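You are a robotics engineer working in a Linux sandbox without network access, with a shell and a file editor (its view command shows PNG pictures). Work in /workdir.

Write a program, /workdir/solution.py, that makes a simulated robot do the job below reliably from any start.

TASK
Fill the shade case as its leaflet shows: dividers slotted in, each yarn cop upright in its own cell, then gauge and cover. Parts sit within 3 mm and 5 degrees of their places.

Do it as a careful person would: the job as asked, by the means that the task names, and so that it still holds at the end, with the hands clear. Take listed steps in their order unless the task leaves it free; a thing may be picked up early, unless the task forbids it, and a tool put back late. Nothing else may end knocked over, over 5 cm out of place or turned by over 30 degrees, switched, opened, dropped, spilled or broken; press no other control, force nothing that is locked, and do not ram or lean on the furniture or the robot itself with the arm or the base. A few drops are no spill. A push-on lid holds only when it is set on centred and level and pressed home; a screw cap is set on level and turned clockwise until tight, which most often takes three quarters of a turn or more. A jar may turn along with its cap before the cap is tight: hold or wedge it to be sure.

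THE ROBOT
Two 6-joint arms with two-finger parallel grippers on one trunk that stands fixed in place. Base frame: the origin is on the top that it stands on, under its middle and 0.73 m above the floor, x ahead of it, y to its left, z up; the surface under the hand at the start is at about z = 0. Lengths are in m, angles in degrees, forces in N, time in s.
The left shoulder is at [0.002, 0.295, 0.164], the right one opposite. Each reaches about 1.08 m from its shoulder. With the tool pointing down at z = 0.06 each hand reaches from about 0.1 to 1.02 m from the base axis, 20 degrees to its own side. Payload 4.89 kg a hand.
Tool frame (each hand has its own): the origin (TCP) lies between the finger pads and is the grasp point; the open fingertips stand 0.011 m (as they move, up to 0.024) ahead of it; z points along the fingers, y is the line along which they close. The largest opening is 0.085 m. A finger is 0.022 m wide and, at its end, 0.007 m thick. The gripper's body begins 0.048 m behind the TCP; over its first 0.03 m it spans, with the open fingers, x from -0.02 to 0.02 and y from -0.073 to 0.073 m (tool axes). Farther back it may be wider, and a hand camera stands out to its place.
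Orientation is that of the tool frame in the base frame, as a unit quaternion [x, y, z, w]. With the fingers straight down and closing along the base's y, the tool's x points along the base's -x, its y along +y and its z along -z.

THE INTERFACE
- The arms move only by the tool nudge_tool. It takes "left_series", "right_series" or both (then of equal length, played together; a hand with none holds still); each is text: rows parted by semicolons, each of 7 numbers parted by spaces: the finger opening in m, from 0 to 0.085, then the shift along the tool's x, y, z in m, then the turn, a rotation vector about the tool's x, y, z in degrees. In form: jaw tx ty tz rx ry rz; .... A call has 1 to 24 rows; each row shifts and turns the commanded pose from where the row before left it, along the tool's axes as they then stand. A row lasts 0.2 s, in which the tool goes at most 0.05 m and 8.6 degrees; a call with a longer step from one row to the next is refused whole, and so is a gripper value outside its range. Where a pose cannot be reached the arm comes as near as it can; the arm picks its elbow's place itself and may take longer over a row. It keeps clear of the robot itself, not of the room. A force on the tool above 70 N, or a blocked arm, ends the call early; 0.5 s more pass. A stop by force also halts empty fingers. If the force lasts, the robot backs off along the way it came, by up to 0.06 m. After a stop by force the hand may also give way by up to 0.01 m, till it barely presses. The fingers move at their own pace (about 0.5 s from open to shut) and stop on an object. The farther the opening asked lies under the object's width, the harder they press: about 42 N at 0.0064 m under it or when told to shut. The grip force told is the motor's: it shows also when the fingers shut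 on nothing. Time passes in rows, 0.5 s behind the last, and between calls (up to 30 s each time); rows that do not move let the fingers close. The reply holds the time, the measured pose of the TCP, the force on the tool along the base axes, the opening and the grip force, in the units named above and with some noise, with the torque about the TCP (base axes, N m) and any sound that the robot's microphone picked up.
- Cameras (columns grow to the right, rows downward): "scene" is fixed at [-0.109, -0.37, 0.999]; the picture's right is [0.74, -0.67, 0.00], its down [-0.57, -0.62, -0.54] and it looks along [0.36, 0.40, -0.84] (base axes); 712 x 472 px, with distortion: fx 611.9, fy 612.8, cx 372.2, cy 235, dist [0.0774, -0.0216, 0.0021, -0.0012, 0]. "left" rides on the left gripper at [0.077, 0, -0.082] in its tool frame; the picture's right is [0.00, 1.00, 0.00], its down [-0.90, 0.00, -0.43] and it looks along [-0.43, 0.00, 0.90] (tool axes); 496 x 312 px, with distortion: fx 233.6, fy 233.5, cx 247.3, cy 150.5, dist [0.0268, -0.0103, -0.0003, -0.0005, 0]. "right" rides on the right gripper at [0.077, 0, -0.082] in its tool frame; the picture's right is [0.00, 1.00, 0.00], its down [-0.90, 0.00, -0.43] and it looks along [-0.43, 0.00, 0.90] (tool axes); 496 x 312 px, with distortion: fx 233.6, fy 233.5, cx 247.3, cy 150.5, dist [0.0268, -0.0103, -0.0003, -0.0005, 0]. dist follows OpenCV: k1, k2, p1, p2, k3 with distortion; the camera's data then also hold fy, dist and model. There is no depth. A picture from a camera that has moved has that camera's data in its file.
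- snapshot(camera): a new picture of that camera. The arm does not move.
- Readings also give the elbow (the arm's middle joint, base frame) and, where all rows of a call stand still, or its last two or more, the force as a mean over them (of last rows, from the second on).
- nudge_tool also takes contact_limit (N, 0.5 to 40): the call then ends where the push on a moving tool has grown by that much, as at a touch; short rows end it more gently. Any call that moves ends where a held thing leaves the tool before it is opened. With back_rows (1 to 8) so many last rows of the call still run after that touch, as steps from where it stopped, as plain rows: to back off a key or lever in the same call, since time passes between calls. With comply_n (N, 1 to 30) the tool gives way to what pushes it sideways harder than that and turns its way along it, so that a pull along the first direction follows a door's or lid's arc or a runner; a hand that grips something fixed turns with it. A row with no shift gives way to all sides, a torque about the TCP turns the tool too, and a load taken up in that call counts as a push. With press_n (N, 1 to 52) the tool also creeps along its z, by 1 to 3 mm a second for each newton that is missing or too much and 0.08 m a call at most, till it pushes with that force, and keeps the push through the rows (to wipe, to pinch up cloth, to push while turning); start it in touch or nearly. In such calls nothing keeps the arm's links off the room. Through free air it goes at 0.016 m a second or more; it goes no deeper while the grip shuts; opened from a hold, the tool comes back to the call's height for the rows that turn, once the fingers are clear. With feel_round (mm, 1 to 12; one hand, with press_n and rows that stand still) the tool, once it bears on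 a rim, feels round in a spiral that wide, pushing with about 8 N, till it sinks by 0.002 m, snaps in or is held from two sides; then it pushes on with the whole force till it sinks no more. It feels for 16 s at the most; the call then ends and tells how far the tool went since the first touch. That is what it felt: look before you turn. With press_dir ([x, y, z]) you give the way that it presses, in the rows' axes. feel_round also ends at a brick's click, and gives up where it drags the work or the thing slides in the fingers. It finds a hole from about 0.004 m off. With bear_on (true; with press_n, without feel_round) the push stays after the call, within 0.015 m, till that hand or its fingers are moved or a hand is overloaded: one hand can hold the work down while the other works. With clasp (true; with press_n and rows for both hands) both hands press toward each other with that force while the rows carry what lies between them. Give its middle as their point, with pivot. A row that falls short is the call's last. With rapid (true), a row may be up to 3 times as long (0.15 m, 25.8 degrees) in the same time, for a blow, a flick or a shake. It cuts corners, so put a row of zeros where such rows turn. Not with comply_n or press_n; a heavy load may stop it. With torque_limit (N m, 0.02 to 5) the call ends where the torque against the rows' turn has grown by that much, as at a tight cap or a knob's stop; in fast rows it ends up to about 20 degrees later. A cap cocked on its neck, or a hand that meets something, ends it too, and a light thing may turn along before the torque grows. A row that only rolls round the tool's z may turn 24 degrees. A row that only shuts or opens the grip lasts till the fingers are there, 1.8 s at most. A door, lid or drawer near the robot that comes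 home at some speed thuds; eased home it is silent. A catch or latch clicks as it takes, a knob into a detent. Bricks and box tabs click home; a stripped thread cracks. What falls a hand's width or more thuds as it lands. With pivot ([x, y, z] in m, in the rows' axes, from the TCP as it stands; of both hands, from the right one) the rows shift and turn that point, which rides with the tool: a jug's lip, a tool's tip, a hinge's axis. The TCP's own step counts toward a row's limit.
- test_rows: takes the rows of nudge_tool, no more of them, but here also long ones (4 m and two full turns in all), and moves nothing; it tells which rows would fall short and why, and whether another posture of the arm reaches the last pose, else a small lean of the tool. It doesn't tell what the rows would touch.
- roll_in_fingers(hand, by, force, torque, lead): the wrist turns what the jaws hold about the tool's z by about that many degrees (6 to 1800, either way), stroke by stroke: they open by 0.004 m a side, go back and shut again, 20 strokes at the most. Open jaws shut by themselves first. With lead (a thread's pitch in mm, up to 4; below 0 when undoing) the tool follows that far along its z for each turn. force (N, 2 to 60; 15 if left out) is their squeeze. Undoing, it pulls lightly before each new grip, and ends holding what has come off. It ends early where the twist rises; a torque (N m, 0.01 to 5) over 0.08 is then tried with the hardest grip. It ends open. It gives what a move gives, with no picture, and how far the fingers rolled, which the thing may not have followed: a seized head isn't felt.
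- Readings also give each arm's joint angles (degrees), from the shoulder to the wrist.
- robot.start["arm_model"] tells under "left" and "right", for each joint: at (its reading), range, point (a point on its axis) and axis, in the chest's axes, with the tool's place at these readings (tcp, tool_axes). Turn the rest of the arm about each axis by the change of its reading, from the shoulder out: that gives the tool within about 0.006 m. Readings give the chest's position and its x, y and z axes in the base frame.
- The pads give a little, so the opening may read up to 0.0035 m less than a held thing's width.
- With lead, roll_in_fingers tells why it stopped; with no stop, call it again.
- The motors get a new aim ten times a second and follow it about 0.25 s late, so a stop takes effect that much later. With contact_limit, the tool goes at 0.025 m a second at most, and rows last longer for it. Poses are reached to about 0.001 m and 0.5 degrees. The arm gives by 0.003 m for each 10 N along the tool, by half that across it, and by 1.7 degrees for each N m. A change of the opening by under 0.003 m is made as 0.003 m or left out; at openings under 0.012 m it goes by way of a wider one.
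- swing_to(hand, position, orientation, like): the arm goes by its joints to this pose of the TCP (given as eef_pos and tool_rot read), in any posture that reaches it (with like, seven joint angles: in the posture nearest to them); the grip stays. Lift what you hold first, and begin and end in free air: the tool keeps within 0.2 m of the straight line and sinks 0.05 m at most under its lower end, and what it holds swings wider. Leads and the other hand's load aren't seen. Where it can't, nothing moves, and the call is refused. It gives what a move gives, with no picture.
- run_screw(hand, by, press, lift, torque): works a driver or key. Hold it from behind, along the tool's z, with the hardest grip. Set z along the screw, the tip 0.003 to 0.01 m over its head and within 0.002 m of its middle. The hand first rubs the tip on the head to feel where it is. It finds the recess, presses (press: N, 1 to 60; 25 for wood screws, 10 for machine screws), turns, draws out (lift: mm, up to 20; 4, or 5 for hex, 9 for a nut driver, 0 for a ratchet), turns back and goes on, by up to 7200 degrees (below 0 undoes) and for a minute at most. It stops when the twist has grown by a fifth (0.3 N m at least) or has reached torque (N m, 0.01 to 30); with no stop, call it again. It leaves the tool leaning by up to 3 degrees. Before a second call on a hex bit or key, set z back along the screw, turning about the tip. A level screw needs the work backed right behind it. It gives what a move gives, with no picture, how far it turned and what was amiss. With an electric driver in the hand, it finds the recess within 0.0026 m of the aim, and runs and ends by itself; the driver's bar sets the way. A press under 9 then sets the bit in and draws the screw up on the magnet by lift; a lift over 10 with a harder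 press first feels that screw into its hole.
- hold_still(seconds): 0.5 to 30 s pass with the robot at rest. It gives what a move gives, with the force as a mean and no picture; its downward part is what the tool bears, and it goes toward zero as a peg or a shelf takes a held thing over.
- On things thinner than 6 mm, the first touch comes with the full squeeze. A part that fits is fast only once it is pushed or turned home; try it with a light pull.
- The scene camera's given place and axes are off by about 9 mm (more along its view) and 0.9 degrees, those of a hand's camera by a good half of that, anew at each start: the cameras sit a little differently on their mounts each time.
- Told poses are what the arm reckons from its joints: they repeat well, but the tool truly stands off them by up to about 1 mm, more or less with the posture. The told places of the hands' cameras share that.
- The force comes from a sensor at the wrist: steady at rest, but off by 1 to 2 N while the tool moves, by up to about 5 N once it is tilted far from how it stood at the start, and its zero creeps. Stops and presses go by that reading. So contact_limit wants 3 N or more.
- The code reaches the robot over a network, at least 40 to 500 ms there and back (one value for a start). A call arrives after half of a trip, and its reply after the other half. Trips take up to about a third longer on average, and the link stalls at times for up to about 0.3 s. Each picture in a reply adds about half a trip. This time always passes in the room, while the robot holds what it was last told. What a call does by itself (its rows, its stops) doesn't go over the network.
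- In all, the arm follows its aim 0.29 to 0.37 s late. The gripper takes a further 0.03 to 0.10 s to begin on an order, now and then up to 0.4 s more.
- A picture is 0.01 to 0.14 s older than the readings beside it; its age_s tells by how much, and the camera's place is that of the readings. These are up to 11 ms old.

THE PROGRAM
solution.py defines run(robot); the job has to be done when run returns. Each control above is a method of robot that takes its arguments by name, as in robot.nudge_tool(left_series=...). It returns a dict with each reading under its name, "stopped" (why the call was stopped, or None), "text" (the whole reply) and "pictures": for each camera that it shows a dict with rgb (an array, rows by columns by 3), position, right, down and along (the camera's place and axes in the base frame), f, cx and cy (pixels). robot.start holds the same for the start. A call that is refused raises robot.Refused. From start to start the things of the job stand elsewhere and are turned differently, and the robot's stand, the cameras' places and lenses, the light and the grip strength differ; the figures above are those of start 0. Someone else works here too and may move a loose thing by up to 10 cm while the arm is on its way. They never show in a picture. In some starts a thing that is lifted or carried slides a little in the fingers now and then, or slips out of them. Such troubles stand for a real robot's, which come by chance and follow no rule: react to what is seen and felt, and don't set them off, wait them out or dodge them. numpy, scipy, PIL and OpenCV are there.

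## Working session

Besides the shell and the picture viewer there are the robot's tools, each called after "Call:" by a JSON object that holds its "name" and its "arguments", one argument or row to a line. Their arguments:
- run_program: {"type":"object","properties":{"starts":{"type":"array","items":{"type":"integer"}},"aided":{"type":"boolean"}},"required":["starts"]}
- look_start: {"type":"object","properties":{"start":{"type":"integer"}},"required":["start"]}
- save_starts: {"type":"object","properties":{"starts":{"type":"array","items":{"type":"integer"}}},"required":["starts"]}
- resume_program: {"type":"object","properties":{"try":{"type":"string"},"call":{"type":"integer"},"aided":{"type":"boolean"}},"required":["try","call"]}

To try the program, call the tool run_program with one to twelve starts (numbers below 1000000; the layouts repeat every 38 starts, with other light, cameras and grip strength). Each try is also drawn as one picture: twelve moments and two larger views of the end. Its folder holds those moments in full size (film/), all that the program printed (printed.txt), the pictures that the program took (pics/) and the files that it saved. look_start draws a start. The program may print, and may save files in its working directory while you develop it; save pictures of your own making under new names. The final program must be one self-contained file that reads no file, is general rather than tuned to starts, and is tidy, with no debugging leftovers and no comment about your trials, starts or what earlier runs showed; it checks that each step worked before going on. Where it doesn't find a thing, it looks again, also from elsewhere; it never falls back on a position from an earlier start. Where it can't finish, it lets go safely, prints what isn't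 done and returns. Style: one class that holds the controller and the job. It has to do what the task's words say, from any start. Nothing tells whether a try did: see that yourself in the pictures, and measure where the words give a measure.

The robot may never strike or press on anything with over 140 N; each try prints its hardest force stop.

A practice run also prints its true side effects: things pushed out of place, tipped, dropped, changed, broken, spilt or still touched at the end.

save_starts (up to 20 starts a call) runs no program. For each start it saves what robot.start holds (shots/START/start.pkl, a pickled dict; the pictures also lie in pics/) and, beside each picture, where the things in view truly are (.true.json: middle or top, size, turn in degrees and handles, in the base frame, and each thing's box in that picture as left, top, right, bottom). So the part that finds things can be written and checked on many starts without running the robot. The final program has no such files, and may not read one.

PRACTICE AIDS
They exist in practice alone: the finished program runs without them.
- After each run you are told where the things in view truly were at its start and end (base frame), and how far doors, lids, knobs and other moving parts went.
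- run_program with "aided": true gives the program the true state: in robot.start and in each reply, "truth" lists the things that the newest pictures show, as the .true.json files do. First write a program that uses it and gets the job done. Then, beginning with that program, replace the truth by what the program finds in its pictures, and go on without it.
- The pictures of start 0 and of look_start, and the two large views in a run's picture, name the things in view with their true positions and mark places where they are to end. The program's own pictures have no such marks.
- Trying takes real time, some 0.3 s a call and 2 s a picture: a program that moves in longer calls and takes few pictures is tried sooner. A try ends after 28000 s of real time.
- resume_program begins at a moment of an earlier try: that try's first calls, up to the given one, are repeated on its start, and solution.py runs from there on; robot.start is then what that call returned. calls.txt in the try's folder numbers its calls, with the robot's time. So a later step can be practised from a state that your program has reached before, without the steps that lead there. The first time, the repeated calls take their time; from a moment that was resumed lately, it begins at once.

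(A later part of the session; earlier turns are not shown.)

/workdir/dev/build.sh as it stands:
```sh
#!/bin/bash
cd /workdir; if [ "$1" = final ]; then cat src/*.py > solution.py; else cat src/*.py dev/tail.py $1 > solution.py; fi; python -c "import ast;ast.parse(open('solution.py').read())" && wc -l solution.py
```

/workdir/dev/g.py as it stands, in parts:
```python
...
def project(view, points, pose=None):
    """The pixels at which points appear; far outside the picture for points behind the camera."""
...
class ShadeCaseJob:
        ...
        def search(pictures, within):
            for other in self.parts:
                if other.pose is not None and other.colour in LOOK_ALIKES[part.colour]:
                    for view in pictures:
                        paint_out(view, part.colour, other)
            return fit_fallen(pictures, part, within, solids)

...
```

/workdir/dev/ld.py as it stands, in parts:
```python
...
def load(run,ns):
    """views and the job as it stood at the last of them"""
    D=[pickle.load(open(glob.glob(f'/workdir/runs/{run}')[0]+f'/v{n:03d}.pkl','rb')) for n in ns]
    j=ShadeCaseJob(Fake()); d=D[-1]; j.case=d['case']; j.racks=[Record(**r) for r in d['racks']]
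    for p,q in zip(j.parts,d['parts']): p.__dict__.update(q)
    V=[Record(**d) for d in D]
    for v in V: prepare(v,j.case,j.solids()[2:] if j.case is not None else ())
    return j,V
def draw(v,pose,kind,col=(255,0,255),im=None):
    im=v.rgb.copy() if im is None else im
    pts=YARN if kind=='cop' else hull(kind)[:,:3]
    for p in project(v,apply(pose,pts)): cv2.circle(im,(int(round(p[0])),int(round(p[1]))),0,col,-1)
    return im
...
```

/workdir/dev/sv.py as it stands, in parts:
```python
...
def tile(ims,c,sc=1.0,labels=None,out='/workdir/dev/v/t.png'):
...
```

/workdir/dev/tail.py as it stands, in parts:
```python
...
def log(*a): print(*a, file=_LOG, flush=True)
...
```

```bash
cd /workdir/dev; python dg.py '028_*' | grep -v 'grip v.* True'
```

```text
== 028_start0
[47 103s] identify v10-20 cpu13 missing: []
[59 141s] DROPPED back long divider 6 9
[47 back long divi: travel failed right [59 141s]
[59 141s] LOST back long divider w0.0 at [380.7 89.8 118.9]
[65 151s] identify v22-24 cpu0 missing: ['back long divider']
[80 186s] FALLEN v22-30 back long divider ['m0.44', 'm0.49', 'c0.21'] [372.2 222.4 58.3] err[-0.8 2.4 2.3] tilt19/19 cpu9
[199 396s] DROPPED left short divider 4 9
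[188 left short div: travel failed right [199 396s]
[199 396s] LOST left short divider w0.0 at [378. 96.1 123.2]
[205 406s] identify v38-40 cpu0 missing: ['left short divider']
[217 430s] FALLEN v38-46 left short divider ['m0.54', 'm0.44', 'c0.55'] [462.7 11.9 52.4] err[49.7 -6.1 2.4] tilt90/91 cpu11
[217 left short div: SHORT send<straight<pick<advance stopped in row 3 (left hand): the force on the tool changed left [0.1 -0.1 -2.4] q [35. 15. 118. 135. 91. 29.] F [0.
[217 left short div: SHORT send<straight<level<hand_over stopped in row 3 (right hand): the force on the tool changed left [-0.8 -0.2 -8.6] q [54. 17. 110. 127. 90. -36.]
[217 left short div: LEVEL [0. -0. 0.6]
[237 488s] HANDOVER left right
[217 left short div: slot False calls 24 [8. -2.7 32.5]
[217 left short div: SHORT send<straight<level<put stopped in row 3 (right hand): the force on the tool changed left [0.2 0.2 -8. ] q [54. 17. 110. 127. 90. -36.] F [-0.7
[217 left short div: LEVEL [0. 0. 0.]
[217 left short div: slot False calls 26 [8.3 -3.5 32.3]
[217 left short div: SHORT send<straight<level<put stopped in row 3 (right hand): the force on the tool changed left [-0.6 -0.6 -7.8] q [54. 17. 110. 127. 90. -35.] F [0.
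[217 left short div: LEVEL [0. 0. -0.2]
[217 left short div: slot False calls 25 [8.9 -3.5 32.9]
[217 left short div: SHORT send<straight<level<put stopped in row 3 (right hand): the force on the tool changed left [-0.1 -1.1 -7.8] q [54. 17. 110. 127. 90. -36.] F [-0
[217 left short div: LEVEL [0. 0. -0.2]
[217 left short div: slot False calls 26 [8.7 -3.8 32.7]
[217 left short div: SHORT send<straight<level<put stopped in row 3 (right hand): the force on the tool changed left [0.5 -0.3 -8.1] q [54. 17. 111. 128. 90. -36.] F [-1.
[217 left short div: LEVEL [0. 0. 0.1]
[217 left short div: slot False calls 26 [8.6 -3.8 33. ]
[217 left short div: SHORT send<straight<level<put stopped in row 3 (right hand): the force on the tool changed left [-0.4 -0.3 -8. ] q [54. 17. 111. 127. 90. -36.] F [-0
[217 left short div: LEVEL [0. 0. 0.]
[217 left short div: slot False calls 24 [9.4 -2.5 33.3]
[217 left short div: SHORT send<straight<level<put stopped in row 3 (right hand): the force on the tool changed left [-0.5 0.2 -8.2] q [54. 17. 111. 127. 90. -36.] F [-1.
[217 left short div: LEVEL [0. 0. 0.2]
[217 left short div: slot False calls 26 [8.2 -2.5 31.9]
[217 left short div: SHORT send<straight<level<put stopped in row 3 (right hand): the force on the tool changed left [-0.3 -0.4 -7.9] q [54. 17. 111. 127. 90. -36.] F [-1
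[217 left short div: LEVEL [0. 0. -0.1]
[217 left short div: slot False calls 26 [8.7 -2.6 33.1]
[217 left short div: SHORT send<straight<level<put stopped in row 3 (right hand): the force on the tool changed left [0.2 -0.8 -7.8] q [54. 17. 111. 128. 90. -36.] F [-1.
[217 left short div: LEVEL [0. 0. -0.2]
[217 left short div: slot False calls 24 [8.6 -2.9 33.5]
[217 left short div: SHORT send<straight<level<put stopped in row 3 (right hand): the force on the tool changed left [0.1 0. -8.4] q [54. 17. 111. 128. 90. -36.] F [-0.7,
[217 left short div: LEVEL [0. 0. 0.4]
[217 left short div: slot False calls 24 [9.6 -2.9 32.3]
[217 left short div: SHORT send<straight<level<put stopped in row 3 (right hand): the force on the tool changed left [0.1 0.4 -7.8] q [54. 17. 111. 127. 90. -36.] F [-0.7
[217 left short div: LEVEL [0. 0. -0.2]
[217 left short div: SHORT send<straight<let_down<run stopped in row 3 (right hand): the force on the tool changed left [-0.1 0. -344.4] q [54. 17. 111. 127. 90. -36.] F 
[552 1119s] END ['left short divider', 'middle short divider', 'right short divider']
== 028_start2
[45 94s] identify v10-20 cpu14 missing: []
[56 132s] DROPPED back long divider 5 9
[45 back long divi: travel failed right [56 132s]
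[56 132s] LOST back long divider w0.0 at [380.7 50.4 121.4]
[62 141s] identify v22-24 cpu0 missing: ['back long divider']
[76 174s] FALLEN v22-30 back long divider ['m0.60', 'm0.61', 'c0.75'] [342.2 205.3 39.4] err[0.2 -0.7 -0.6] tilt91/91 cpu11
[76 back long divi: STOP 85 stopped in row 13 (left hand): the held thing left the tool; the commanded pose is now the measured one
[76 back long divi: SHORT send<travel<go<hand_over stopped in row 13 (left hand): the held thing left the tool; left [-66.7 -98.7 113.4] q [37. -3. 101. 104. 75. 32.] F [
[76 back long divi: travel failed left [85 199s]
[85 199s] LOST back long divider w22.6 at [419.2 -42.4 289.4]
[85 199s] HANDOVER left None
[92 216s] identify v32-34 cpu0 missing: ['back long divider']
[105 243s] FALLEN v32-40 back long divider ['m0.18', 'm0.45', 'c0.47'] [426.2 -77.1 31.3] err[0.2 0.9 -0.7] tilt12/15 cpu10
[321 609s] DROPPED right short divider 2 9
[310 right short di: travel failed right [321 609s]
[321 609s] LOST right short divider w0.0 at [409.4 -121.5 142.7]
[327 620s] identify v54-56 cpu0 missing: ['right short divider']
[340 648s] FALLEN v54-62 right short divider ['m0.59', 'm0.66', 'c0.16'] [418.4 -160.3 25.5] err[0.4 -0.3 -0.5] tilt0/2 cpu9
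[394 743s] END []
== 028_start19
[46 121s] identify v10-20 cpu13 missing: []
[102 front long div: SOUND 112 heard: thud
[113 280s] DROPPED front long divider 3 9
[102 front long div: travel failed right [113 280s]
[113 280s] LOST front long divider w0.0 at [321. 32.1 130.2]
[119 292s] identify v25-27 cpu0 missing: ['front long divider']
[133 335s] FALLEN v25-33 front long divider ['m0.63', 'm0.63', 'c1.02'] [292.6 158.4 17.8] err[-0.4 -0.6 -1.2] tilt109/104 cpu12
[133 front long div: SHORT send<straight<level<hand_over stopped in row 3 (right hand): the force on the tool changed left [-0.7 -0.8 -4.7] q [38. -3. 135. 132. 90. -52.]
[133 front long div: LEVEL [-0. -0. -3.3]
[152 403s] HANDOVER left right
[318 752s] DROPPED right short divider 8 10
[307 right short di: travel failed right [318 752s]
[318 752s] LOST right short divider w0.0 at [355.3 -109.9 120.3]
[324 765s] identify v44-46 cpu0 missing: ['right short divider']
[307 right short di: SHORT send<travel<look<<genexpr> left [-29. -25.2 5. ] q [61. 11. 128. 131. 147. -104.] F [3.3, -1.1, 1.5]
[307 right short di: travel failed right [331 785s]
[337 798s] FALLEN v44-52 right short divider ['m0.38', 'm0.37', 'c0.33'] [371.8 -150. 62.5] err[-0.2 1. -0.5] tilt1/3 cpu12
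[388 912s] END []
== 028_start22
[45 100s] identify v10-20 cpu13 missing: []
[57 139s] DROPPED back long divider 7 9
[45 back long divi: travel failed right [57 139s]
[57 139s] LOST back long divider w0.0 at [379.5 39.9 119.2]
[63 149s] identify v22-24 cpu0 missing: ['back long divider']
[75 173s] FALLEN v22-30 back long divider ['m0.29', 'm0.64', 'c0.18'] [371.6 98.6 54.3] err[-0.4 1.6 -0.7] tilt13/14 cpu11
[193 391s] DROPPED left short divider 8 10
[183 left short div: travel failed right [193 391s]
[193 391s] LOST left short divider w0.0 at [355.9 91.3 121.1]
[199 402s] identify v38-40 cpu0 missing: ['left short divider']
[211 426s] FALLEN v38-46 left short divider ['m0.34', 'm0.34', 'c1.31'] [370.4 28. 48.7] err[0.4 -0. -0.3] tilt90/90 cpu11
[211 left short div: SHORT send<straight<level<hand_over stopped in row 3 (right hand): the force on the tool changed left [-1.5 0.7 -8.7] q [50. 11. 118. 130. 90. -40.] 
[211 left short div: LEVEL [-0. -0. 0.7]
[232 485s] HANDOVER left right
[396 786s] END []
== 028_start24
[45 103s] identify v10-20 cpu13 missing: []
[107 234s] DROPPED front long divider 9 12
[96 front long div: travel failed right [107 234s]
[107 234s] LOST front long divider w0.0 at [329.6 -10.8 118.8]
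[113 244s] identify v25-27 cpu0 missing: ['front long divider']
[126 271s] FALLEN v25-33 front long divider ['m0.38', 'm0.65', 'c1.00'] [337.7 127.9 40.5] err[-0.3 -0.1 -0.5] tilt91/90 cpu9
[126 front long div: SHORT send<straight<hand_over<advance left [-17. -10.4 19.8] q [72. 7. 96. 92. 136. -62.] F [1.8, -1.3, 2.3]
[126 front long div: SHORT send<straight<level<hand_over stopped in row 3 (right hand): the force on the tool changed left [-0.2 0.1 -9.5] q [49. 8. 121. 130. 90. 139.] F
[126 front long div: LEVEL [0. -0. 1.5]
[148 336s] HANDOVER left right
[295 right short di: SOUND 305 heard: thud
[306 626s] DROPPED right short divider 4 9
[295 right short di: travel failed right [306 626s]
[306 626s] LOST right short divider w0.0 at [378.3 -100.1 128.9]
[312 638s] identify v44-46 cpu0 missing: ['right short divider']
[325 668s] FALLEN v44-52 right short divider ['m0.63', 'm0.59', 'c0.94'] [418.2 -185.3 17.2] err[0.2 0.7 -0.8] tilt60/66 cpu9
[325 right short di: SHORT send<straight<pick<advance stopped in row 4 (left hand): the force on the tool changed left [-1.5 0.8 -4.1] q [46. 48. 65. 93. 82. 46.] F [-0.3
[325 right short di: STOP 332 stopped in row 2 (left hand): the held thing left the tool; the commanded pose is now the measured one
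[325 right short di: SHORT send<set_jaw<pick<advance stopped in row 2 (left hand): the held thing left the tool; left [-0.1 0. -0.5] q [46. 48. 65. 93. 82. 45.] F [0.2, 0
[332 693s] LOST right short divider w21.1 at [417.7 -185.6 16.9]
[325 right short di: pick None None
[341 711s] identify v54-56 cpu0 missing: ['right short divider']
[354 741s] FALLEN v54-62 right short divider ['m0.64', 'm0.58', 'c0.97'] [418. -185.7 16.9] err[-0. 1.3 -1.1] tilt60/67 cpu9
[354 right short di: SHORT send<straight<pick<advance stopped in row 3 (right hand): the force on the tool changed left [-1.1 0.9 -4.3] q [6. 13. 124. 119. 77. 2.] F [0.6
[354 right short di: STOP 361 stopped in row 4 (right hand): the held thing left the tool; the commanded pose is now the measured one
[354 right short di: SHORT send<straight<pick<advance stopped in row 4 (right hand): the held thing left the tool; left [0.4 0.7 1.9] q [6. 12. 123. 117. 77. 2.] F [0.4, 
[361 761s] LOST right short divider w21.5 at [418. -186.8 29. ]
[354 right short di: pick None None
[369 775s] identify v64-66 cpu0 missing: ['right short divider']
[382 804s] FALLEN v64-72 right short divider ['m0.62', 'm0.60', 'c0.97'] [418.1 -186.2 16.7] err[0.1 0.8 -1.3] tilt61/67 cpu11
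[382 right short di: SHORT send<straight<pick<advance stopped in row 3 (left hand): the force on the tool changed left [-1.1 0.6 -4.4] q [44. 50. 61. 90. 82. 44.] F [0.2,
[382 right short di: STOP 392 stopped in row 4 (left hand): the held thing left the tool; the commanded pose is now the measured one
[382 right short di: SHORT send<straight<pick<advance stopped in row 4 (left hand): the held thing left the tool; left [0.2 -0. 3. ] q [44. 50. 60. 90. 82. 44.] F [-0.2, 
[392 834s] LOST right short divider w21.8 at [418.7 -186.3 26.1]
[382 right short di: pick None None
[401 853s] identify v74-76 cpu0 missing: ['right short divider']
[414 884s] FALLEN v74-82 right short divider ['m0.64', 'm0.61', 'c0.91'] [418.2 -186.2 17. ] err[0.2 0.8 -1. ] tilt61/67 cpu10
[414 right short di: SHORT send<straight<pick<advance stopped in row 4 (left hand): the force on the tool changed left [-0.9 0.7 -3.4] q [45. 49. 62. 92. 83. 45.] F [-0.1
[414 right short di: STOP 424 stopped in row 4 (left hand): the held thing left the tool; the commanded pose is now the measured one
[414 right short di: SHORT send<straight<pick<advance stopped in row 4 (left hand): the held thing left the tool; left [0. -0.3 3.9] q [44. 49. 61. 91. 82. 44.] F [-0.6, 
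[424 913s] LOST right short divider w21.8 at [418.3 -186.5 27.1]
[414 right short di: pick None None
[433 932s] identify v84-86 cpu0 missing: ['right short divider']
[446 963s] FALLEN v84-92 right short divider ['m0.64', 'm0.58', 'c0.88'] [418.2 -186.2 16.7] err[0.2 0.8 -1.3] tilt61/67 cpu11
[446 right short di: SHORT send<straight<pick<advance stopped in row 3 (right hand): the force on the tool changed left [-1.6 0.3 -4.8] q [7. 17. 118. 114. 79. 3.] F [0.5
[446 right short di: STOP 455 stopped in row 4 (right hand): the held thing left the tool; the commanded pose is now the measured one
[446 right short di: SHORT send<straight<pick<advance stopped in row 4 (right hand): the held thing left the tool; left [0.1 -0.4 3.8] q [7. 16. 117. 112. 79. 3.] F [0.3,
[455 989s] LOST right short divider w22.2 at [418.5 -186.3 26. ]
[446 right short di: pick None None
[463 1003s] identify v94-96 cpu0 missing: ['right short divider']
[476 1035s] FALLEN v94-102 right short divider ['m0.61', 'm0.59', 'c0.88'] [418. -186.4 16.6] err[0. 0.6 -1.4] tilt61/68 cpu13
[476 right short di: SHORT send<straight<pick<advance stopped in row 4 (right hand): the force on the tool changed left [-1.3 0.9 -3.7] q [7. 13. 123. 118. 78. 4.] F [0.5
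[476 right short di: STOP 485 stopped in row 4 (right hand): the held thing left the tool; the commanded pose is now the measured one
[476 right short di: SHORT send<straight<pick<advance stopped in row 4 (right hand): the held thing left the tool; left [-0. 0.5 1.1] q [7. 12. 122. 116. 78. 3.] F [0.5, 
[485 1061s] LOST right short divider w21.1 at [418.4 -187. 29.3]
[476 right short di: pick None None
[493 1076s] identify v104-106 cpu0 missing: ['right short divider']
[506 1107s] FALLEN v104-112 right short divider ['m0.63', 'm0.58', 'c0.85'] [418.2 -186.3 16.7] err[0.2 0.7 -1.3] tilt61/67 cpu12
[506 right short di: SHORT send<straight<pick<advance stopped in row 3 (left hand): the force on the tool changed left [1.3 0.3 -5.4] q [57. 40. 86. 130. 114. -126.] F [0
[506 right short di: STOP 517 stopped in row 4 (left hand): the held thing left the tool; the commanded pose is now the measured one
[506 right short di: SHORT send<straight<pick<advance stopped in row 4 (left hand): the held thing left the tool; left [0.4 0.4 3.8] q [57. 40. 86. 130. 114. -126.] F [0.
[517 1140s] LOST right short divider w20.7 at [416.6 -186.6 24.7]
[506 right short di: pick None None
[527 1162s] identify v114-116 cpu0 missing: ['right short divider']
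[540 1194s] FALLEN v114-122 right short divider ['m0.64', 'm0.59', 'c0.92'] [417.4 -186.1 16.7] err[0.4 0.9 -1.3] tilt61/67 cpu12
[540 right short di: SHORT send<straight<pick<advance stopped in row 3 (right hand): the force on the tool changed left [2.6 1.7 -5.4] q [12. 6. 154. 184. 85. -165.] F [-
[540 right short di: STOP 547 stopped in row 4 (right hand): the held thing left the tool; the commanded pose is now the measured one
[540 right short di: SHORT send<straight<pick<advance stopped in row 4 (right hand): the held thing left the tool; left [-0.3 0.2 3.1] q [12. 3. 153. 180. 85. -165.] F [-
[547 1216s] LOST right short divider w22.6 at [417.4 -185.7 25.5]
[540 right short di: pick None None
[555 1229s] identify v124-126 cpu0 missing: ['right short divider']
[568 1259s] FALLEN v124-132 right short divider ['m0.66', 'm0.59', 'c0.87'] [418.4 -186.6 16.7] err[0.4 0.4 -1.3] tilt61/67 cpu12
[568 right short di: SHORT send<straight<pick<advance stopped in row 4 (right hand): the force on the tool changed left [-1.1 -0.2 -3.4] q [7. 14. 122. 116. 78. 4.] F [0.
[568 right short di: STOP 577 stopped in row 4 (right hand): the held thing left the tool; the commanded pose is now the measured one
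[568 right short di: SHORT send<straight<pick<advance stopped in row 4 (right hand): the held thing left the tool; left [0.2 -0.2 4. ] q [7. 13. 121. 115. 79. 3.] F [0.3,
[578 1288s] LOST right short divider w22.6 at [296.3 -21. 355.4]
[578 1288s] HANDOVER right None
[584 1300s] identify v134-136 cpu0 missing: ['right short divider']
[613 1378s] FALLEN v134-148 right short divider ['m0.31', 'm0.49', 'c0.04', 'm0.33', 'c-0.01'] None cpu19
[619 1395s] identify v149-151 cpu0 missing: ['right short divider']
[632 1425s] FALLEN v149-157 right short divider ['m0.50', 'm0.57', 'c0.85'] [418.4 -186.5 16.7] err[0.4 0.5 -1.3] tilt61/68 cpu11
[632 right short di: SHORT send<straight<pick<advance stopped in row 3 (left hand): the force on the tool changed left [1.7 1.6 -5.2] q [58. 40. 86. 127. 112. -124.] F [0
[632 right short di: STOP 641 stopped in row 2 (left hand): the held thing left the tool; the commanded pose is now the measured one
[632 right short di: SHORT send<set_jaw<pick<advance stopped in row 2 (left hand): the held thing left the tool; left [0.3 -1. -4.4] q [58. 40. 86. 126. 112. -124.] F [-1
[641 1456s] LOST right short divider w24.2 at [419. -185.2 16.8]
[632 right short di: pick None None
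[651 1480s] identify v159-161 cpu0 missing: ['right short divider']
[664 1512s] FALLEN v159-167 right short divider ['m0.63', 'm0.59', 'c0.90'] [418.8 -186.4 16.4] err[-0.2 0.6 -1.6] tilt61/67 cpu12
[664 right short di: SHORT send<straight<pick<advance stopped in row 4 (left hand): the force on the tool changed left [1.5 1. -3.9] q [56. 40. 86. 130. 112. 54.] F [0.8,
[664 right short di: STOP 674 stopped in row 3 (left hand): the held thing left the tool; the commanded pose is now the measured one
[664 right short di: SHORT send<straight<pick<advance stopped in row 3 (left hand): the held thing left the tool; left [0.2 0.1 4.7] q [56. 40. 86. 129. 112. 54.] F [0.8,
[674 1542s] LOST right short divider w20.7 at [419. -186.4 25.9]
[664 right short di: pick None None
[683 1562s] identify v169-171 cpu0 missing: ['right short divider']
[696 1593s] FALLEN v169-177 right short divider ['m0.63', 'm0.59', 'c0.84'] [418.6 -186.3 16.7] err[0.6 0.7 -1.3] tilt61/68 cpu12
[696 right short di: SHORT send<straight<pick<advance stopped in row 4 (right hand): the force on the tool changed left [1.6 -0.3 -3.1] q [12. 7. 149. 177. 86. -166.] F [
[696 right short di: STOP 704 stopped in row 3 (right hand): the held thing left the tool; the commanded pose is now the measured one
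[696 right short di: SHORT send<straight<pick<advance stopped in row 3 (right hand): the held thing left the tool; left [-0.4 -0.2 6.7] q [12. 6. 148. 175. 85. -166.] F [
[704 1619s] LOST right short divider w21.5 at [419.3 -185.9 25.1]
[696 right short di: pick None None
[712 1632s] identify v179-181 cpu0 missing: ['right short divider']
[725 1661s] FALLEN v179-187 right short divider ['m0.63', 'm0.65', 'c0.82'] [418.6 -195.9 19.1] err[-0.4 0.1 0.1] tilt57/56 cpu11
[725 right short di: SHORT send<straight<pick<advance stopped in row 3 (left hand): the force on the tool changed left [-1.6 -0.3 -4.8] q [42. 45. 72. 105. 74. 39.] F [-0
[732 1687s] LOST right short divider w22.2 at [418.4 -196. 17.6]
[725 right short di: pick None None
[741 1706s] identify v189-191 cpu0 missing: ['right short divider']
[754 1736s] FALLEN v189-197 right short divider ['m0.62', 'm0.58', 'c0.86'] [418.5 -186.5 16.9] err[0.5 0.5 -1.1] tilt61/67 cpu10
[755 1746s] END ['right short divider']
== 028_start31
[45 98s] identify v10-20 cpu14 missing: []
[110 228s] DROPPED front long divider 5 9
[99 front long div: travel failed right [110 228s]
[110 228s] LOST front long divider w0.0 at [330.2 48.7 119.6]
[116 238s] identify v25-27 cpu0 missing: ['front long divider']
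[116 238s] FALLEN v25-27 front long divider ['m0.13'] None cpu3
[122 251s] identify v28-30 cpu0 missing: ['front long divider']
[136 285s] FALLEN v28-36 front long divider ['m0.16', 'm0.55', 'c0.25'] [329.4 197.7 48.7] err[0.4 -1.3 -1.3] tilt15/15 cpu10
[200 406s] DROPPED left short divider 5 8
[189 left short div: travel failed right [200 406s]
[200 406s] LOST left short divider w0.0 at [355.2 91.1 119.7]
[206 416s] identify v41-43 cpu0 missing: ['left short divider']
[218 438s] FALLEN v41-49 left short divider ['m0.30', 'm0.42', 'c0.28'] [375.3 7.5 61.2] err[0.3 1.5 -1.8] tilt1/2 cpu10
[374 715s] END []
```

```bash
cd /workdir; cat src/40_kit.py; cat dev/ld.py dev/resume.py
```

```text
# ---------------------------------------------------------------- searching

# How far from a rough pose a part that stays level is expected: shift (m) and turn (rad).
LEVEL = [0.004, 0.004, 0.0004, 0.002, 0.002, 0.03]

# What a find must reach: the score of its colour, the share of its edges that are met, and their product.
LEAST = {"cop": (0.3, 0.42, 0.19), "gauge": (0.18, 0.52, 0.12)}

# The colours of the parts that may be taken for one that has fallen.
LOOK_ALIKES = {"wood": ("wood",), "brass": ("yellow", "orange"), "frame": ()}


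def ground(case, points):
    """The height of what a thing stands on at these points."""
    x, y = np.moveaxis(apply(inverse(case), points), -1, 0)[:2]
    return np.where((abs(x) < 0.075) & (abs(y) < 0.1), CASE_FLOOR, MAT * ((x > -0.179) & (abs(y) < 0.439)))


def resting(kind, case, places):
    """Poses at rest, from rows of x, y, yaw and lean. What neither stands nor lies is propped on the mat's edge."""
    x, y, yaw, lean = np.transpose(places)
    axes = turn(Z, yaw) @ turn(X, lean)
    height = ground(case, np.stack([x, y, 0 * x], 1)) * (lean % 90 == 0) + np.abs(axes[:, 2]) @ SIZE[kind] / 2
    return frame(np.stack([x, y, height], 1), axes)


def colour_spots(views, part, height, area, solids, count):
    """The points at a height, clear of the solids, where a part's colour shows most."""
    plan = from_above(views, lambda view: likeness(view, part.colour), height, np.add(area, [-0.04, 0.04] * 2), 0.004)
    blobs = narrow(cv2.GaussianBlur(plan.values, (0, 0), 2), 15)
    blobs = np.pad(blobs[10:-10, 10:-10], 10)
    blobs[blobs > 0.08] *= distance_to(solids, plan.points[blobs > 0.08]) > (0.012 if part.kind == "cop" else 0.02)
    for _ in range(count):
        if blobs.max() > 0.08:
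            spot = plan.points[np.unravel_index(blobs.argmax(), blobs.shape)]
            blobs[np.linalg.norm(plan.points - spot, axis=-1) < 0.045] = 0
            yield spot


def climb(rate, starts, spread, count, rounds=4):
    """Searches at random, ever nearer to the best rows so far, for the row that rates highest; gives rating and row."""
    random, best = np.random.default_rng(0), starts
    for scale in np.geomspace(1, 0.12, rounds):
        trials = np.r_[best, best[np.arange(count) % len(best)] + random.normal(0, scale, (count, len(spread))) * spread]
        marks = rate(trials)
        best = trials[np.argsort(-marks)[:4]]
    return marks.max(), best[0]


def poses_at_rest(views, part, case, spot, solids):
    """For each way to stand or lie on the bench, the pose near a spot that the colours bear out best, as (score, pose)."""
    ways = [(0, 0), (0, 90), (180, 90)]
    if part.kind == "cop" and set(ground(case, spot + grid([-0.03, 0.03], [-0.03, 0.03], [0]))) == {0, MAT}:
        ways += [(0, 22), (180, 22)]
    for yaw, lean in ways:
        score, place = climb(lambda places: scores(views, part, resting(part.kind, case, places), solids)[0],
                             grid([spot[0]], [spot[1]], yaw + np.arange(0, 180, 15), [lean]), (0.01, 0.01, 20, 0), 48)
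        yield score - 0.03 * (lean == 22), resting(part.kind, case, [place])[0]


def poses_anyhow(views, part, spot, solids):
    """The pose near a spot, in any direction, that the colours bear out best, and its reverse, as (score, pose)."""
    def poses(rows):
        return frame(rows[:, :3], turn(Z, rows[:, 3]) @ turn(X, rows[:, 4]))

    def rate(rows):
        return scores(views, part, poses(rows), solids)[0]

    score, row = climb(rate, grid(*spot[:, None], np.arange(0, 360, 30), np.arange(15, 180, 30)), (0.01, 0.01, 0.012, 20, 20), 250)
    for flip in (0, 180):
        score, place = climb(rate, row[None] + (0, 0, 0, 0, flip), (0.004, 0.004, 0.004, 8, 8), 100)
        yield score, poses(place[None])[0]


def thin_lines(views, channel, height, area, solids):
    """A map, at that height, of what stands out as a thin line in one of the tones."""
    return from_above(views, lambda view: np.minimum(narrow(view.tones[..., channel], 15), 0.5), height, area, 0.002, solids)


def find_dividers(views, area, solids):
    """The likeliest dividers that stand on the mat, by their light top edges, as (kind, pose)."""
    def pattern(x, y):
        return (x < 0.07) * (1.0 * (y < 0.002) - ((y > 0.004) & (y < 0.009)))

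    plan, found = thin_lines(views, 0, 0.041, area, solids), []
    for score, pose in best_matches(plan, pattern, 0.075, np.arange(-90, 90, 2), 7, 0.14):
        steps = np.arange(-0.15, 0.1501, 0.002)
        spots = (apply(pose, grid(steps, [-0.007, -0.002, 0, 0.002, 0.007], [0])) - plan.points[0, 0]) / plan.cell
        values = sample(plan.values, spots[:, 1::-1]).reshape(-1, 5)
        present = np.clip(4 * (values[:, 1:4].max(1) - values[:, ::4].mean(1)) / score - 1.8, -1, 1)
        _, kind, middle = max((present[np.abs(steps - middle) < SIZE[kind][0] / 2].sum(), kind, middle)
                              for kind in ("long", "short") for middle in steps[np.abs(steps) < 0.05])
        if score > 0.15 and distance_to(solids, pose[:3, 3]) > 0.005:
            found.append((kind, pose @ frame((middle, 0, -0.015))))
    return found


def find_cover(views, area, solids, height=0.0865):
    """The likeliest level pose of the cover, by its brass frame at that height."""
    def pattern(x, y):
        beyond = np.abs(np.maximum(x - 0.1095, y - 0.0925))
        return 1.0 * (beyond < 0.002) - ((beyond > 0.003) & (beyond < 0.007))

    return best_matches(thin_lines(views, 2, height, area, solids), pattern, 0.155, np.arange(-90, 90, 2))[0][1] @ frame(-0.0245 * Z)


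def rough_places(views, part, area):
    """The likeliest places, at several heights, for a plate or the cover that has fallen, as level poses."""
    def pattern(x, y):
        return (x < half) * (1.0 * (y < 0.008) - ((y > 0.03) & (y < 0.04)))

    if part.kind == "cover":
        return [find_cover(views, area, (), height) for height in (0.0865, 0.1, 0.114, 0.127, 0.145)]
    half, matches = SIZE[part.kind][0] / 2, []
    for height in (0.015, 0.04, 0.065, 0.09):
        plan = from_above(views, lambda view: likeness(view, part.colour), height, area, 0.004, least=3)
        matches += best_matches(plan, pattern, half + 0.02, np.arange(-90, 90, 6), 3, half)
    return [pose for _, pose in sorted(matches, key=lambda match: -match[0])[:6]]


def poses_fallen(views, part, start, solids):
    """For each way to lean, the pose near a level one that the colours bear out best, as (score, pose)."""
    def poses(rows):
        return start @ frame(rows[:, :3], turn(Z, rows[:, 3]) @ turn(Y, rows[:, 4]) @ turn(X, rows[:, 5]))

    slopes, spread = {"gauge": (np.arange(-60, 91, 30), (0.008, 0.008, 0.008, 15, 15, 10)),
                      "cover": ([0], (0.008, 0.008, 0.008, 3, 6, 6))}.get(part.kind, ([-12, 0, 12], (0.015, 0.004, 0.008, 3, 4, 8)))
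    for roll in (0,) if part.kind == "cover" else (0, 50, -50, 90):
        score, row = climb(lambda rows: scores(views, part, poses(rows), solids)[0],
                           grid(np.multiply(spread[0], [-2, 0, 2]), [0], [0], [0], slopes, [roll]), spread, 60, 7)
        yield score, poses(row[None])[0]


def right_way_up(views, part, pose, solids):
    """Turns a plate's pose over, or slides it along, until its marks lie on dark ones; gives it, and how clearly they do."""
    slides, total, count = np.arange(-24, 25) / 1000, 0.0, 1.0
    for view in views:
        side = np.sign((view.pose[:3, 3] - pose[:3, 3]) @ pose[:3, 1])
        marks = MARKS[part.kind] * np.array([[[1, side, 1]], [[1, side, -1]]])
        seen = in_sight(view, apply(pose, marks), solids)[..., None]
        light = sample(view.tones[..., 0], project(view, apply(pose, marks[:, :, None] + slides[:, None] * X)))
        total, count = total + (seen * black_tophat(light, (1, 1, 9))).sum(1), count + seen.sum(1)
    darkness = uniform_filter1d(total / count, 3)
    likely = np.array([[0.008], [-0.008]]) * pose[2, 2] - np.abs(slides) * (100 if part.kind == "gauge" else 3)
    over, slide = np.unravel_index((darkness + likely).argmax(), darkness.shape)
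    return pose @ frame(slides[slide] * X, turn(X, 180 * over)), darkness[over, slide] - darkness[1 - over, slide]


def fit_fallen(views, part, area, solids):
    """Fits, the best first, of a plate or the cover that may be anywhere in an area and in any direction."""
    found, fits = [], []
    for start in rough_places(views, part, area):
        near = [shape for shape in solids[3:] if distance_to([shape], apply(start, hull(part.kind)[:, :3])).min() < 0.03]
        found += [(*option, near) for option in poses_fallen(views, part, start, near)]
    for _, pose, near in sorted(found, key=lambda option: -option[0])[:8]:
        fit = fit_part(views, part, pose, [0.004] * 3 + [0.15] * 3, solids)
        (score,), (worth,) = scores(views, part, fit.pose[None], near)
        fit.mark = score * fit.share * min(worth / 2.5, 1)
        fits.append(fit)
    return sorted(fits, key=lambda fit: -fit.mark)
from fake import *
def load(run,ns):
    """views and the job as it stood at the last of them"""
    D=[pickle.load(open(glob.glob(f'/workdir/runs/{run}')[0]+f'/v{n:03d}.pkl','rb')) for n in ns]
    j=ShadeCaseJob(Fake()); d=D[-1]; j.case=d['case']; j.racks=[Record(**r) for r in d['racks']]
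    for p,q in zip(j.parts,d['parts']): p.__dict__.update(q)
    V=[Record(**d) for d in D]
    for v in V: prepare(v,j.case,j.solids()[2:] if j.case is not None else ())
    return j,V
def draw(v,pose,kind,col=(255,0,255),im=None):
    im=v.rgb.copy() if im is None else im
    pts=YARN if kind=='cop' else hull(kind)[:,:3]
    for p in project(v,apply(pose,pts)): cv2.circle(im,(int(round(p[0])),int(round(p[1]))),0,col,-1)
    return im
def show(run,ns,c=3,sc=1.0):
    tile([pickle.load(open(glob.glob(f'/workdir/runs/{run}')[0]+f'/v{n:03d}.pkl','rb'))['rgb'][::-1,::-1] for n in ns],c,sc,ns)
if __name__=='__main__': show(sys.argv[1],list(eval(sys.argv[2])),int(sys.argv[3]) if len(sys.argv)>3 else 3,float(sys.argv[4]) if len(sys.argv)>4 else 1.0)
# resume.py run view [skip first true_up]: builds solution.py with the job's state at that picture; prints the call
import sys,pickle,glob,base64,os,numpy as np
run,n=sys.argv[1],int(sys.argv[2]); L=lambda k:pickle.load(open(f'/workdir/runs/{run}/v{k:03d}.pkl','rb'))
d=L(n); mount={}
for k in range(n,11,-1):
    e=L(k); mount.setdefault(e['hand'],np.linalg.inv(e['told'])@e['pose'])
    if len(mount)==2: break
s=dict(case=d['case'],mount=mount,racks=d['racks'],parts=d['parts'],skip=len(sys.argv)>3)
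open('/workdir/dev/saved.py','w').write(f'SAVED = {base64.b64encode(pickle.dumps(s))!r}\n'+(open(os.environ['EXTRA']).read() if 'EXTRA' in os.environ else ''))
os.system('/workdir/dev/build.sh dev/saved.py')
print('held',d['held'],'call',[l.split()[0] for l in open(f'/workdir/runs/{run}/calls.txt') if 'snapshot' in l][n-1])
```

```bash
cd /workdir/dev; cat > /tmp/a.py <<'EOF'
from ld import *
R='028_start0'
j,V=load(R,list(range(41,47)))
print([ (t['centre'],t['yaw'],t['tilt']) for t in V[-1].truth if 'short' in t['name']])
d=pickle.load(open(f'/workdir/runs/{R}/v047.pkl','rb'))
p=[q for q in d['parts'] if q['name']=='left short divider'][0]
ims=[draw(v,p['pose'],'short')[::-1,::-1] for v in V]
for n in (47,48,49):
    ims.append(pickle.load(open(f'/workdir/runs/{R}/v{n:03d}.pkl','rb'))['rgb'][::-1,::-1])
tile(ims,3,1.0,list(range(41,50)))
EOF
./pd /tmp/a.py; grep -n 'grip v4[89]\|confirm v47' ../runs/028_start0/log.txt
```

```text
[([0.42, -0.07, 0.026], 0.0, 0), ([0.42, -0.11, 0.026], 0.0, 0), ([0.413, 0.018, 0.05], -6.0, 90)]
95:   confirm v47 left short divider True sh0.55/71 moved [0.9 3.1 0. ] err[50.6 -3.   2.4] tilt90/91
101:   grip v48 True sh0.29/34 [0. 0. 0.] 0.0 err[51.6  0.3  0.4] tilt0/0
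125:   grip v49 True sh0.35/34 [0. 0. 0.] 0.0 err[51.6  0.1  0.2] tilt1/0
```

View /workdir/dev/v/t.png

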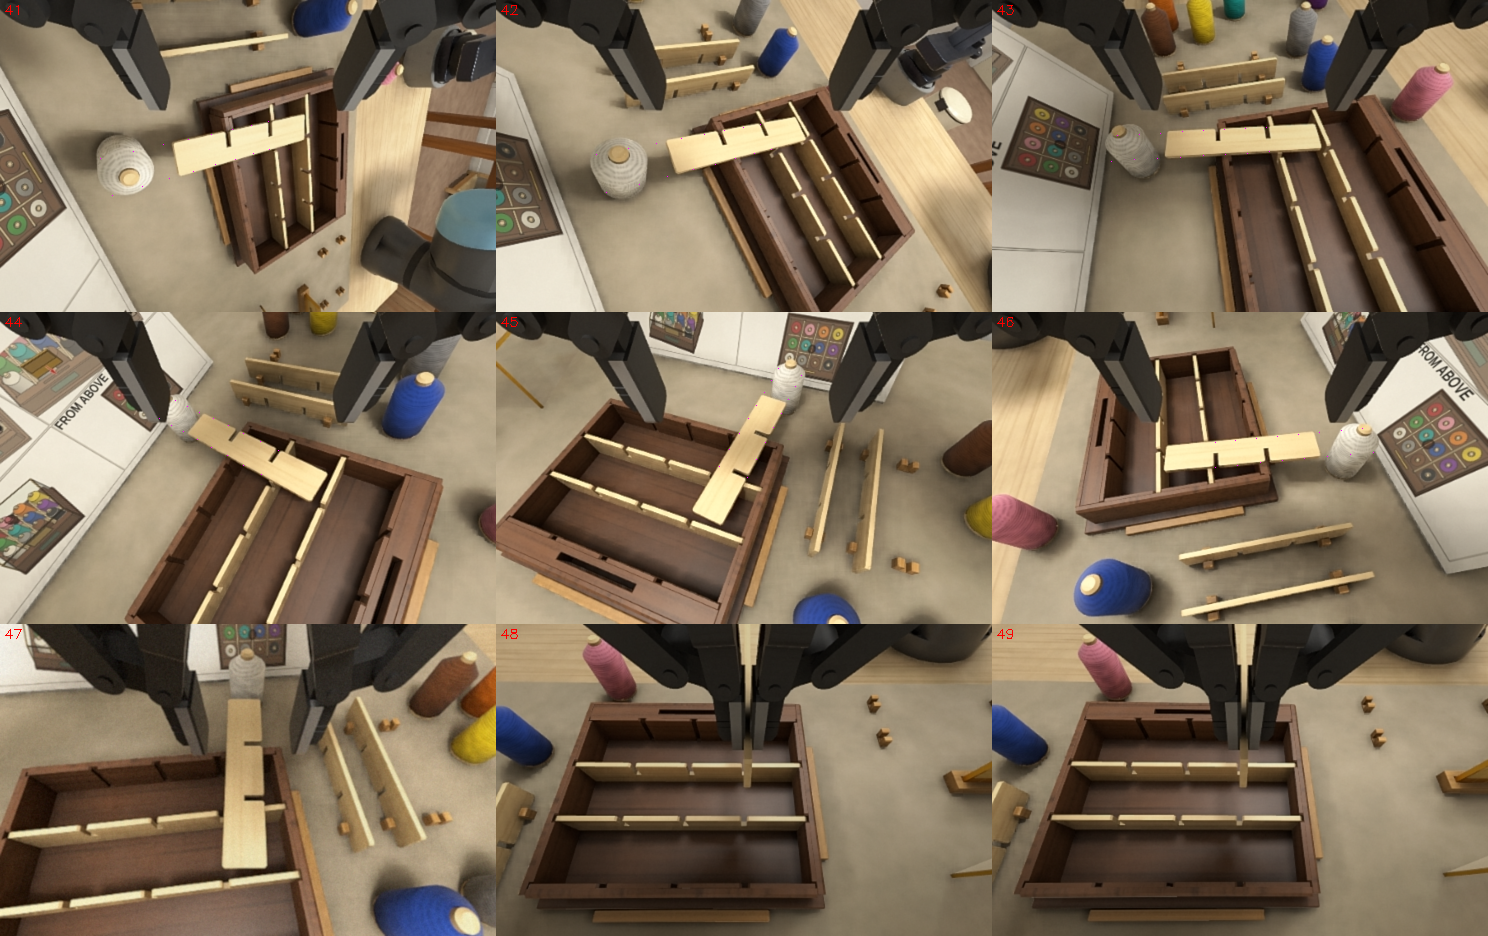

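```bash
cd /workdir/dev; cat > /tmp/a.py <<'EOF'
from ld import *
R='028_start24'
ns=[47,48,49,50,51,52]
j,V=load(R,ns)
t=[t for t in V[-1].truth if 'short' in t['name'] and t['tilt']>20][0]; print(t)
ims=[]
for v in V:
    c=project(v,np.array(t['centre'])).astype(int); 
    im=cv2.getRectSubPix(v.rgb,(200,140),(float(c[0]),float(c[1])))
    ims.append(cv2.resize(im,None,fx=2.4,fy=2.4,interpolation=cv2.INTER_CUBIC)[::-1,::-1])
tile(ims,3,1.0,ns)
EOF
./pd /tmp/a.py; grep  'PLAN right short' ../runs/028_start24/log.txt | cut -c1-130 | head -14;  grep -h 'PLAN.*pass' ../runs/028_start{0,2,19,22}/log.txt | cut -c1-130; grep -n 'def fingertips' -A32 ../src/10_geom.py
```

```text
{'name': 'short divider', 'centre': [0.418, -0.186, 0.018], 'size': [0.151, 0.004, 0.03], 'yaw': 0.0, 'tilt': 60, 'foot_top_z': [0.009, 0.028]}
[295 604s] PLAN right short divider [ 420.3 -210.2   26. ] ['right home lean0 cost0.2'] cpu0.3
[325 668s] PLAN right short divider [ 418.2 -185.3   17.2] ['left pass w26 lean20 cost12.5'] cpu0.5
[354 741s] PLAN right short divider [ 418.  -185.7   16.9] ['right pass w26 lean20 cost13.1'] cpu0.4
[382 804s] PLAN right short divider [ 418.1 -186.2   16.7] ['left pass w26 lean20 cost13.4'] cpu0.6
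[414 884s] PLAN right short divider [ 418.2 -186.2   17. ] ['left pass w26 lean20 cost13.9'] cpu0.5
[446 963s] PLAN right short divider [ 418.2 -186.2   16.7] ['right pass w26 lean20 cost14.4'] cpu0.6
[476 1035s] PLAN right short divider [ 418.  -186.4   16.6] ['right pass w26 lean20 cost14.7'] cpu0.5
[506 1107s] PLAN right short divider [ 418.2 -186.3   16.7] ['left pass w26 lean20 cost15.2'] cpu0.6
[540 1194s] PLAN right short divider [ 417.4 -186.1   16.7] ['right pass w26 lean20 cost15.4'] cpu0.6
[568 1259s] PLAN right short divider [ 418.4 -186.6   16.7] ['right pass w26 lean20 cost16.2'] cpu0.7
[632 1425s] PLAN right short divider [ 418.4 -186.5   16.7] ['left pass w26 lean20 cost16.1'] cpu0.5
[664 1512s] PLAN right short divider [ 418.8 -186.4   16.4] ['left pass w26 lean-20 cost16.9'] cpu0.7
[696 1593s] PLAN right short divider [ 418.6 -186.3   16.7] ['right pass w26 lean20 cost16.9'] cpu0.6
[725 1661s] PLAN right short divider [ 418.6 -195.9   19.1] ['left pass w26 lean20 cost18.8'] cpu0.5
[217 430s] PLAN left short divider [462.7  11.9  52.4] ['left pass w26 lean180 cost7.3'] cpu1.2
[76 174s] PLAN back long divider [342.2 205.3  39.4] ['left pass w26 lean180 cost5.7'] cpu1.0
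[133 335s] PLAN front long divider [292.6 158.4  17.8] ['left pass w26 lean180 cost7.4'] cpu0.7
[211 426s] PLAN left short divider [370.4  28.   48.7] ['left pass w26 lean180 cost5.6'] cpu1.3
126:def fingertips(opening):
127-    """How far the fingertips stand ahead of the TCP."""
128-    return 0.024 - 0.013 * (opening / OPEN) ** 2.5
129-
130-
131-def hand_spheres(opening):
132-    """The spheres that fill the gripper and its camera, in the tool frame."""
133-    half, tip = opening / 2, fingertips(opening)
134-    spheres = [(0, 0, -0.145, 0.04), (0, 0, -0.118, 0.04), (0.084, 0, -0.097, 0.024), (0.052, 0, -0.112, 0.014)]
135-    for s in (1, -1):
136-        spheres += [(0, s * 0.017, -0.072, 0.025), (-0.04, 0, -0.098 + s * 0.008, 0.023)]
137-        for x in (-0.006, 0.006):
138-            spheres += [(x, s * (half + 0.0038), tip - 0.005, 0.0055), (x, s * (half + 0.006), tip - 0.014, 0.007),
139-                        (x, s * (half + 0.007), tip - 0.024, 0.007), (x, s * (half + 0.007), tip - 0.034, 0.008),
140-                        (x, s * (half + 0.016), tip - 0.048, 0.013), (x, s * (half / 2 + 0.036), tip / 2 - 0.06, 0.013),
141-                        (x, s * 0.054, -0.073, 0.014), (x, s * (half / 2 + 0.012), tip / 2 - 0.056, 0.012)]
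142-    return np.array(spheres)
143-
144-
145-def carried(poses, spheres):
146-    centres = apply(poses, spheres[:, :3])
147-    return np.concatenate([centres, spheres[:, 3:] + 0 * centres[..., :1]], -1)
148-
149-
150-def solid(pose, size, round_=False):
151-    """A box, or a cylinder along its z, about the middle given by pose."""
152-    return Record(pose=pose, half=np.asarray(size) / 2, round_=round_)
153-
154-
155-def distance_to(solids, points):
156-    """Signed distance from points to the nearest of the solids."""
157-    nearest = np.full(points.shape[:-1], 1.0)
158-    for shape in solids:
```

View /workdir/dev/v/t.png

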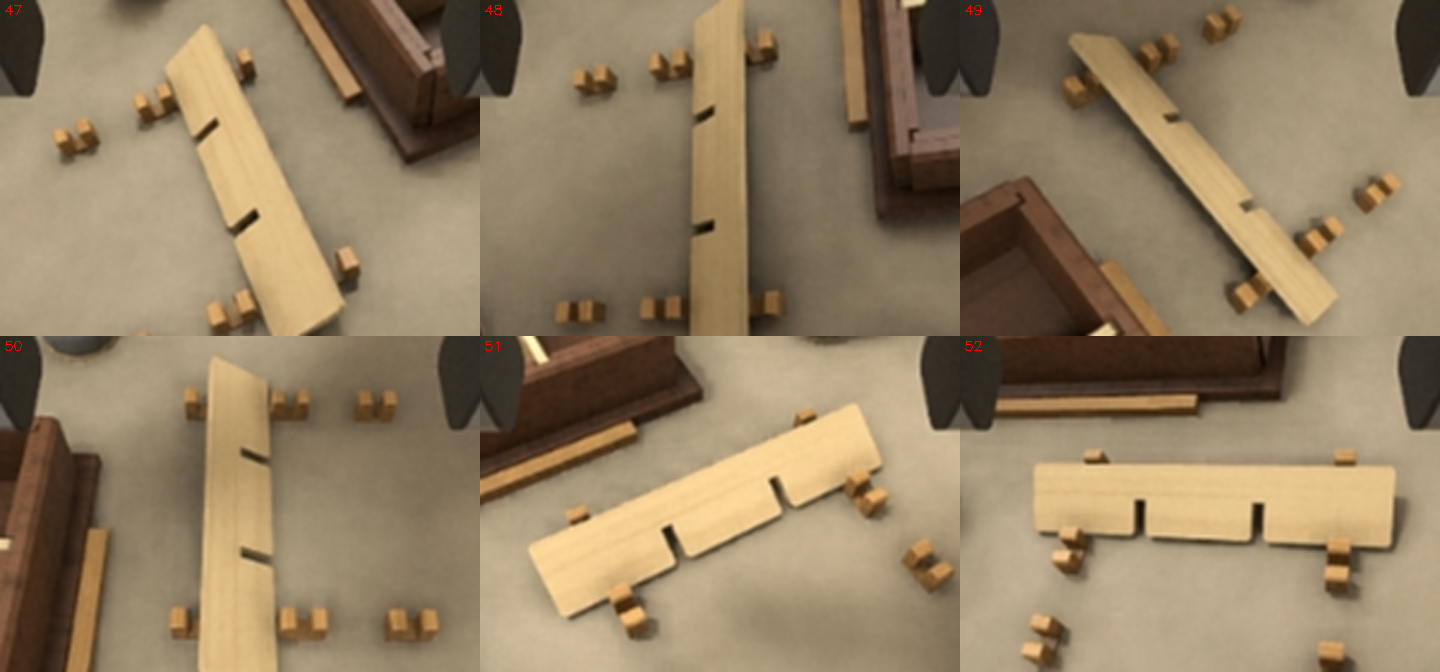

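```bash
cd /workdir/dev; cat > /tmp/a.py <<'EOF'
import glob,re,collections,numpy as np
S=collections.defaultdict(list)
for f in glob.glob('/workdir/runs/02[5-8]_*/log.txt'):
    for l in open(f):
        m=re.search(r'PLAN (.*?) \[',l)
        if m: k=m.group(1).split(); k=k[1] if len(k)==3 else k[-1]
        m=re.search(r'grip v(\d+) \w+ sh(\d\.\d\d)/(\d+)',l)
        if m and k!='cop': S[k].append((float(m.group(2)),int(m.group(3)),f.split('/')[3],int(m.group(1))))
for k,v in S.items():
    v.sort(); print(k,len(v),np.percentile([a[0] for a in v],[5,25,50,90]),np.percentile([a[1] for a in v],[5,50]),[a for a in v if a[2]!='028_start0'][:5])
EOF
./pd /tmp/a.py; sed -n '/^def fit_part/,$p' ../src/35_cops.py; grep -n 'MARKS' -A4 ../src/35_cops.py | head -12; cat t_fall2.py
```

```text
long 62 [0.81 0.87 0.91 1.  ] [30. 33.] [(0.72, 32, '028_start31', 38), (0.78, 32, '026_start23', 25), (0.79, 38, '027_start55', 22), (0.81, 32, '027_start42', 25), (0.81, 36, '028_start2', 45)]
short 73 [0.312 0.71  0.76  0.84 ] [29. 33.] [(0.44, 18, '028_start2', 48), (0.62, 16, '027_start40', 31), (0.68, 34, '028_start22', 54), (0.69, 35, '027_start41', 31), (0.69, 36, '027_start45', 31)]
gauge 11 [0.725 0.745 0.8   0.9  ] [20.5 33. ] [(0.72, 29, '027_start38', 87), (0.73, 22, '027_start42', 79), (0.74, 19, '027_start41', 79), (0.75, 32, '027_start40', 70), (0.77, 35, '027_start45', 85)]
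cover 24 [0.59  0.61  0.655 0.74 ] [ 93.15 116.  ] [(0.58, 102, '027_start39', 126), (0.59, 94, '027_start41', 77), (0.59, 98, '027_start39', 163), (0.6, 98, '027_start39', 161), (0.6, 122, '027_start38', 105)]
def fit_part(views, part, pose, spread, solids=(), axes=np.eye(3), rounds=((4, 4), (0, 3), (0, 2))):
    """Refines a part's pose on its edges. spread is for a shift along and a turn about the given axes."""
    middle = frame(pose[:3, 3], axes)

    def place(values, view):
        return middle @ nudged(values[:6]) @ inverse(middle) @ pose, view.pose

    values, met, tried = fit_edges(views, lambda view, at: part_edges(view, at, part, solids), place, spread, rounds)
    return Record(pose=place(values, views[0])[0], share=met / max(tried, 1), tried=tried)
48:MARKS = {"long": grid([-0.05, 0, 0.05], [0.002], [0.006, 0.01, 0.0145]),
49-         "short": grid([-0.025, 0.025], [0.002], [-0.006, -0.01, -0.0145]),
50-         "gauge": grid(np.arange(-0.015, 0.016, 0.003), [0.0025], [0.0045, 0.014, 0.017])}
51-
52-
from t_fall import *
import g
ims=[]; lab=[]
for run,j,V,p,t in cases('02[56]_*',sys.argv[1]):
    for q,r in zip(j.parts,parts_in_order()): q.colour=r.colour; q.fallen=False
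    p.fallen=True; t0=time.time()
    for v in V:
        for q in j.parts:
            if q.pose is not None and q.colour in {'wood':('wood',),'brass':('yellow','orange'),'frame':()}[p.colour]: paint_out(v,p.colour,q)
    area=np.repeat(p.last[:2,3],2)+[-.3,.3,-.3,.3]
    sol=[s for s in j.solids()[2:] if not any(s is r for r in j.racks)]
    F=fit_fallen(V,p,area,sol); f=F[0]; other=[r.mark for r in F if np.linalg.norm(r.pose[:3,3]-f.pose[:3,3])>.03]
    P,cl=right_way_up(V,p,f.pose,sol) if p.kind!='cover' else (f.pose,0)
    print(run[9:],p.kind,len(V),f'm{f.mark:.2f} sh{f.share:.2f} cl{cl:.2f}',(P[:3,3]-(t['centre'] if t else 0))*1e3,f"tilt {t and t['tilt']} {tilt(P):.0f}",f'other{max(other+[0]):.2f} {time.time()-t0:.0f}s')
    if len(sys.argv)>2:
        for v in sorted(V,key=lambda v:-in_sight(v,apply(P,hull(p.kind)[:,:3])).sum())[:2]:
            r=int(sys.argv[2]); ims.append(crop(Record(**{**vars(v),'rgb':box(v,P,p.kind) if p.kind!='cover' else draw(v,P,'cover')}),P[:3,3],r)); lab.append(run[9:])
if ims: tile(ims,6,125/r,lab)
```

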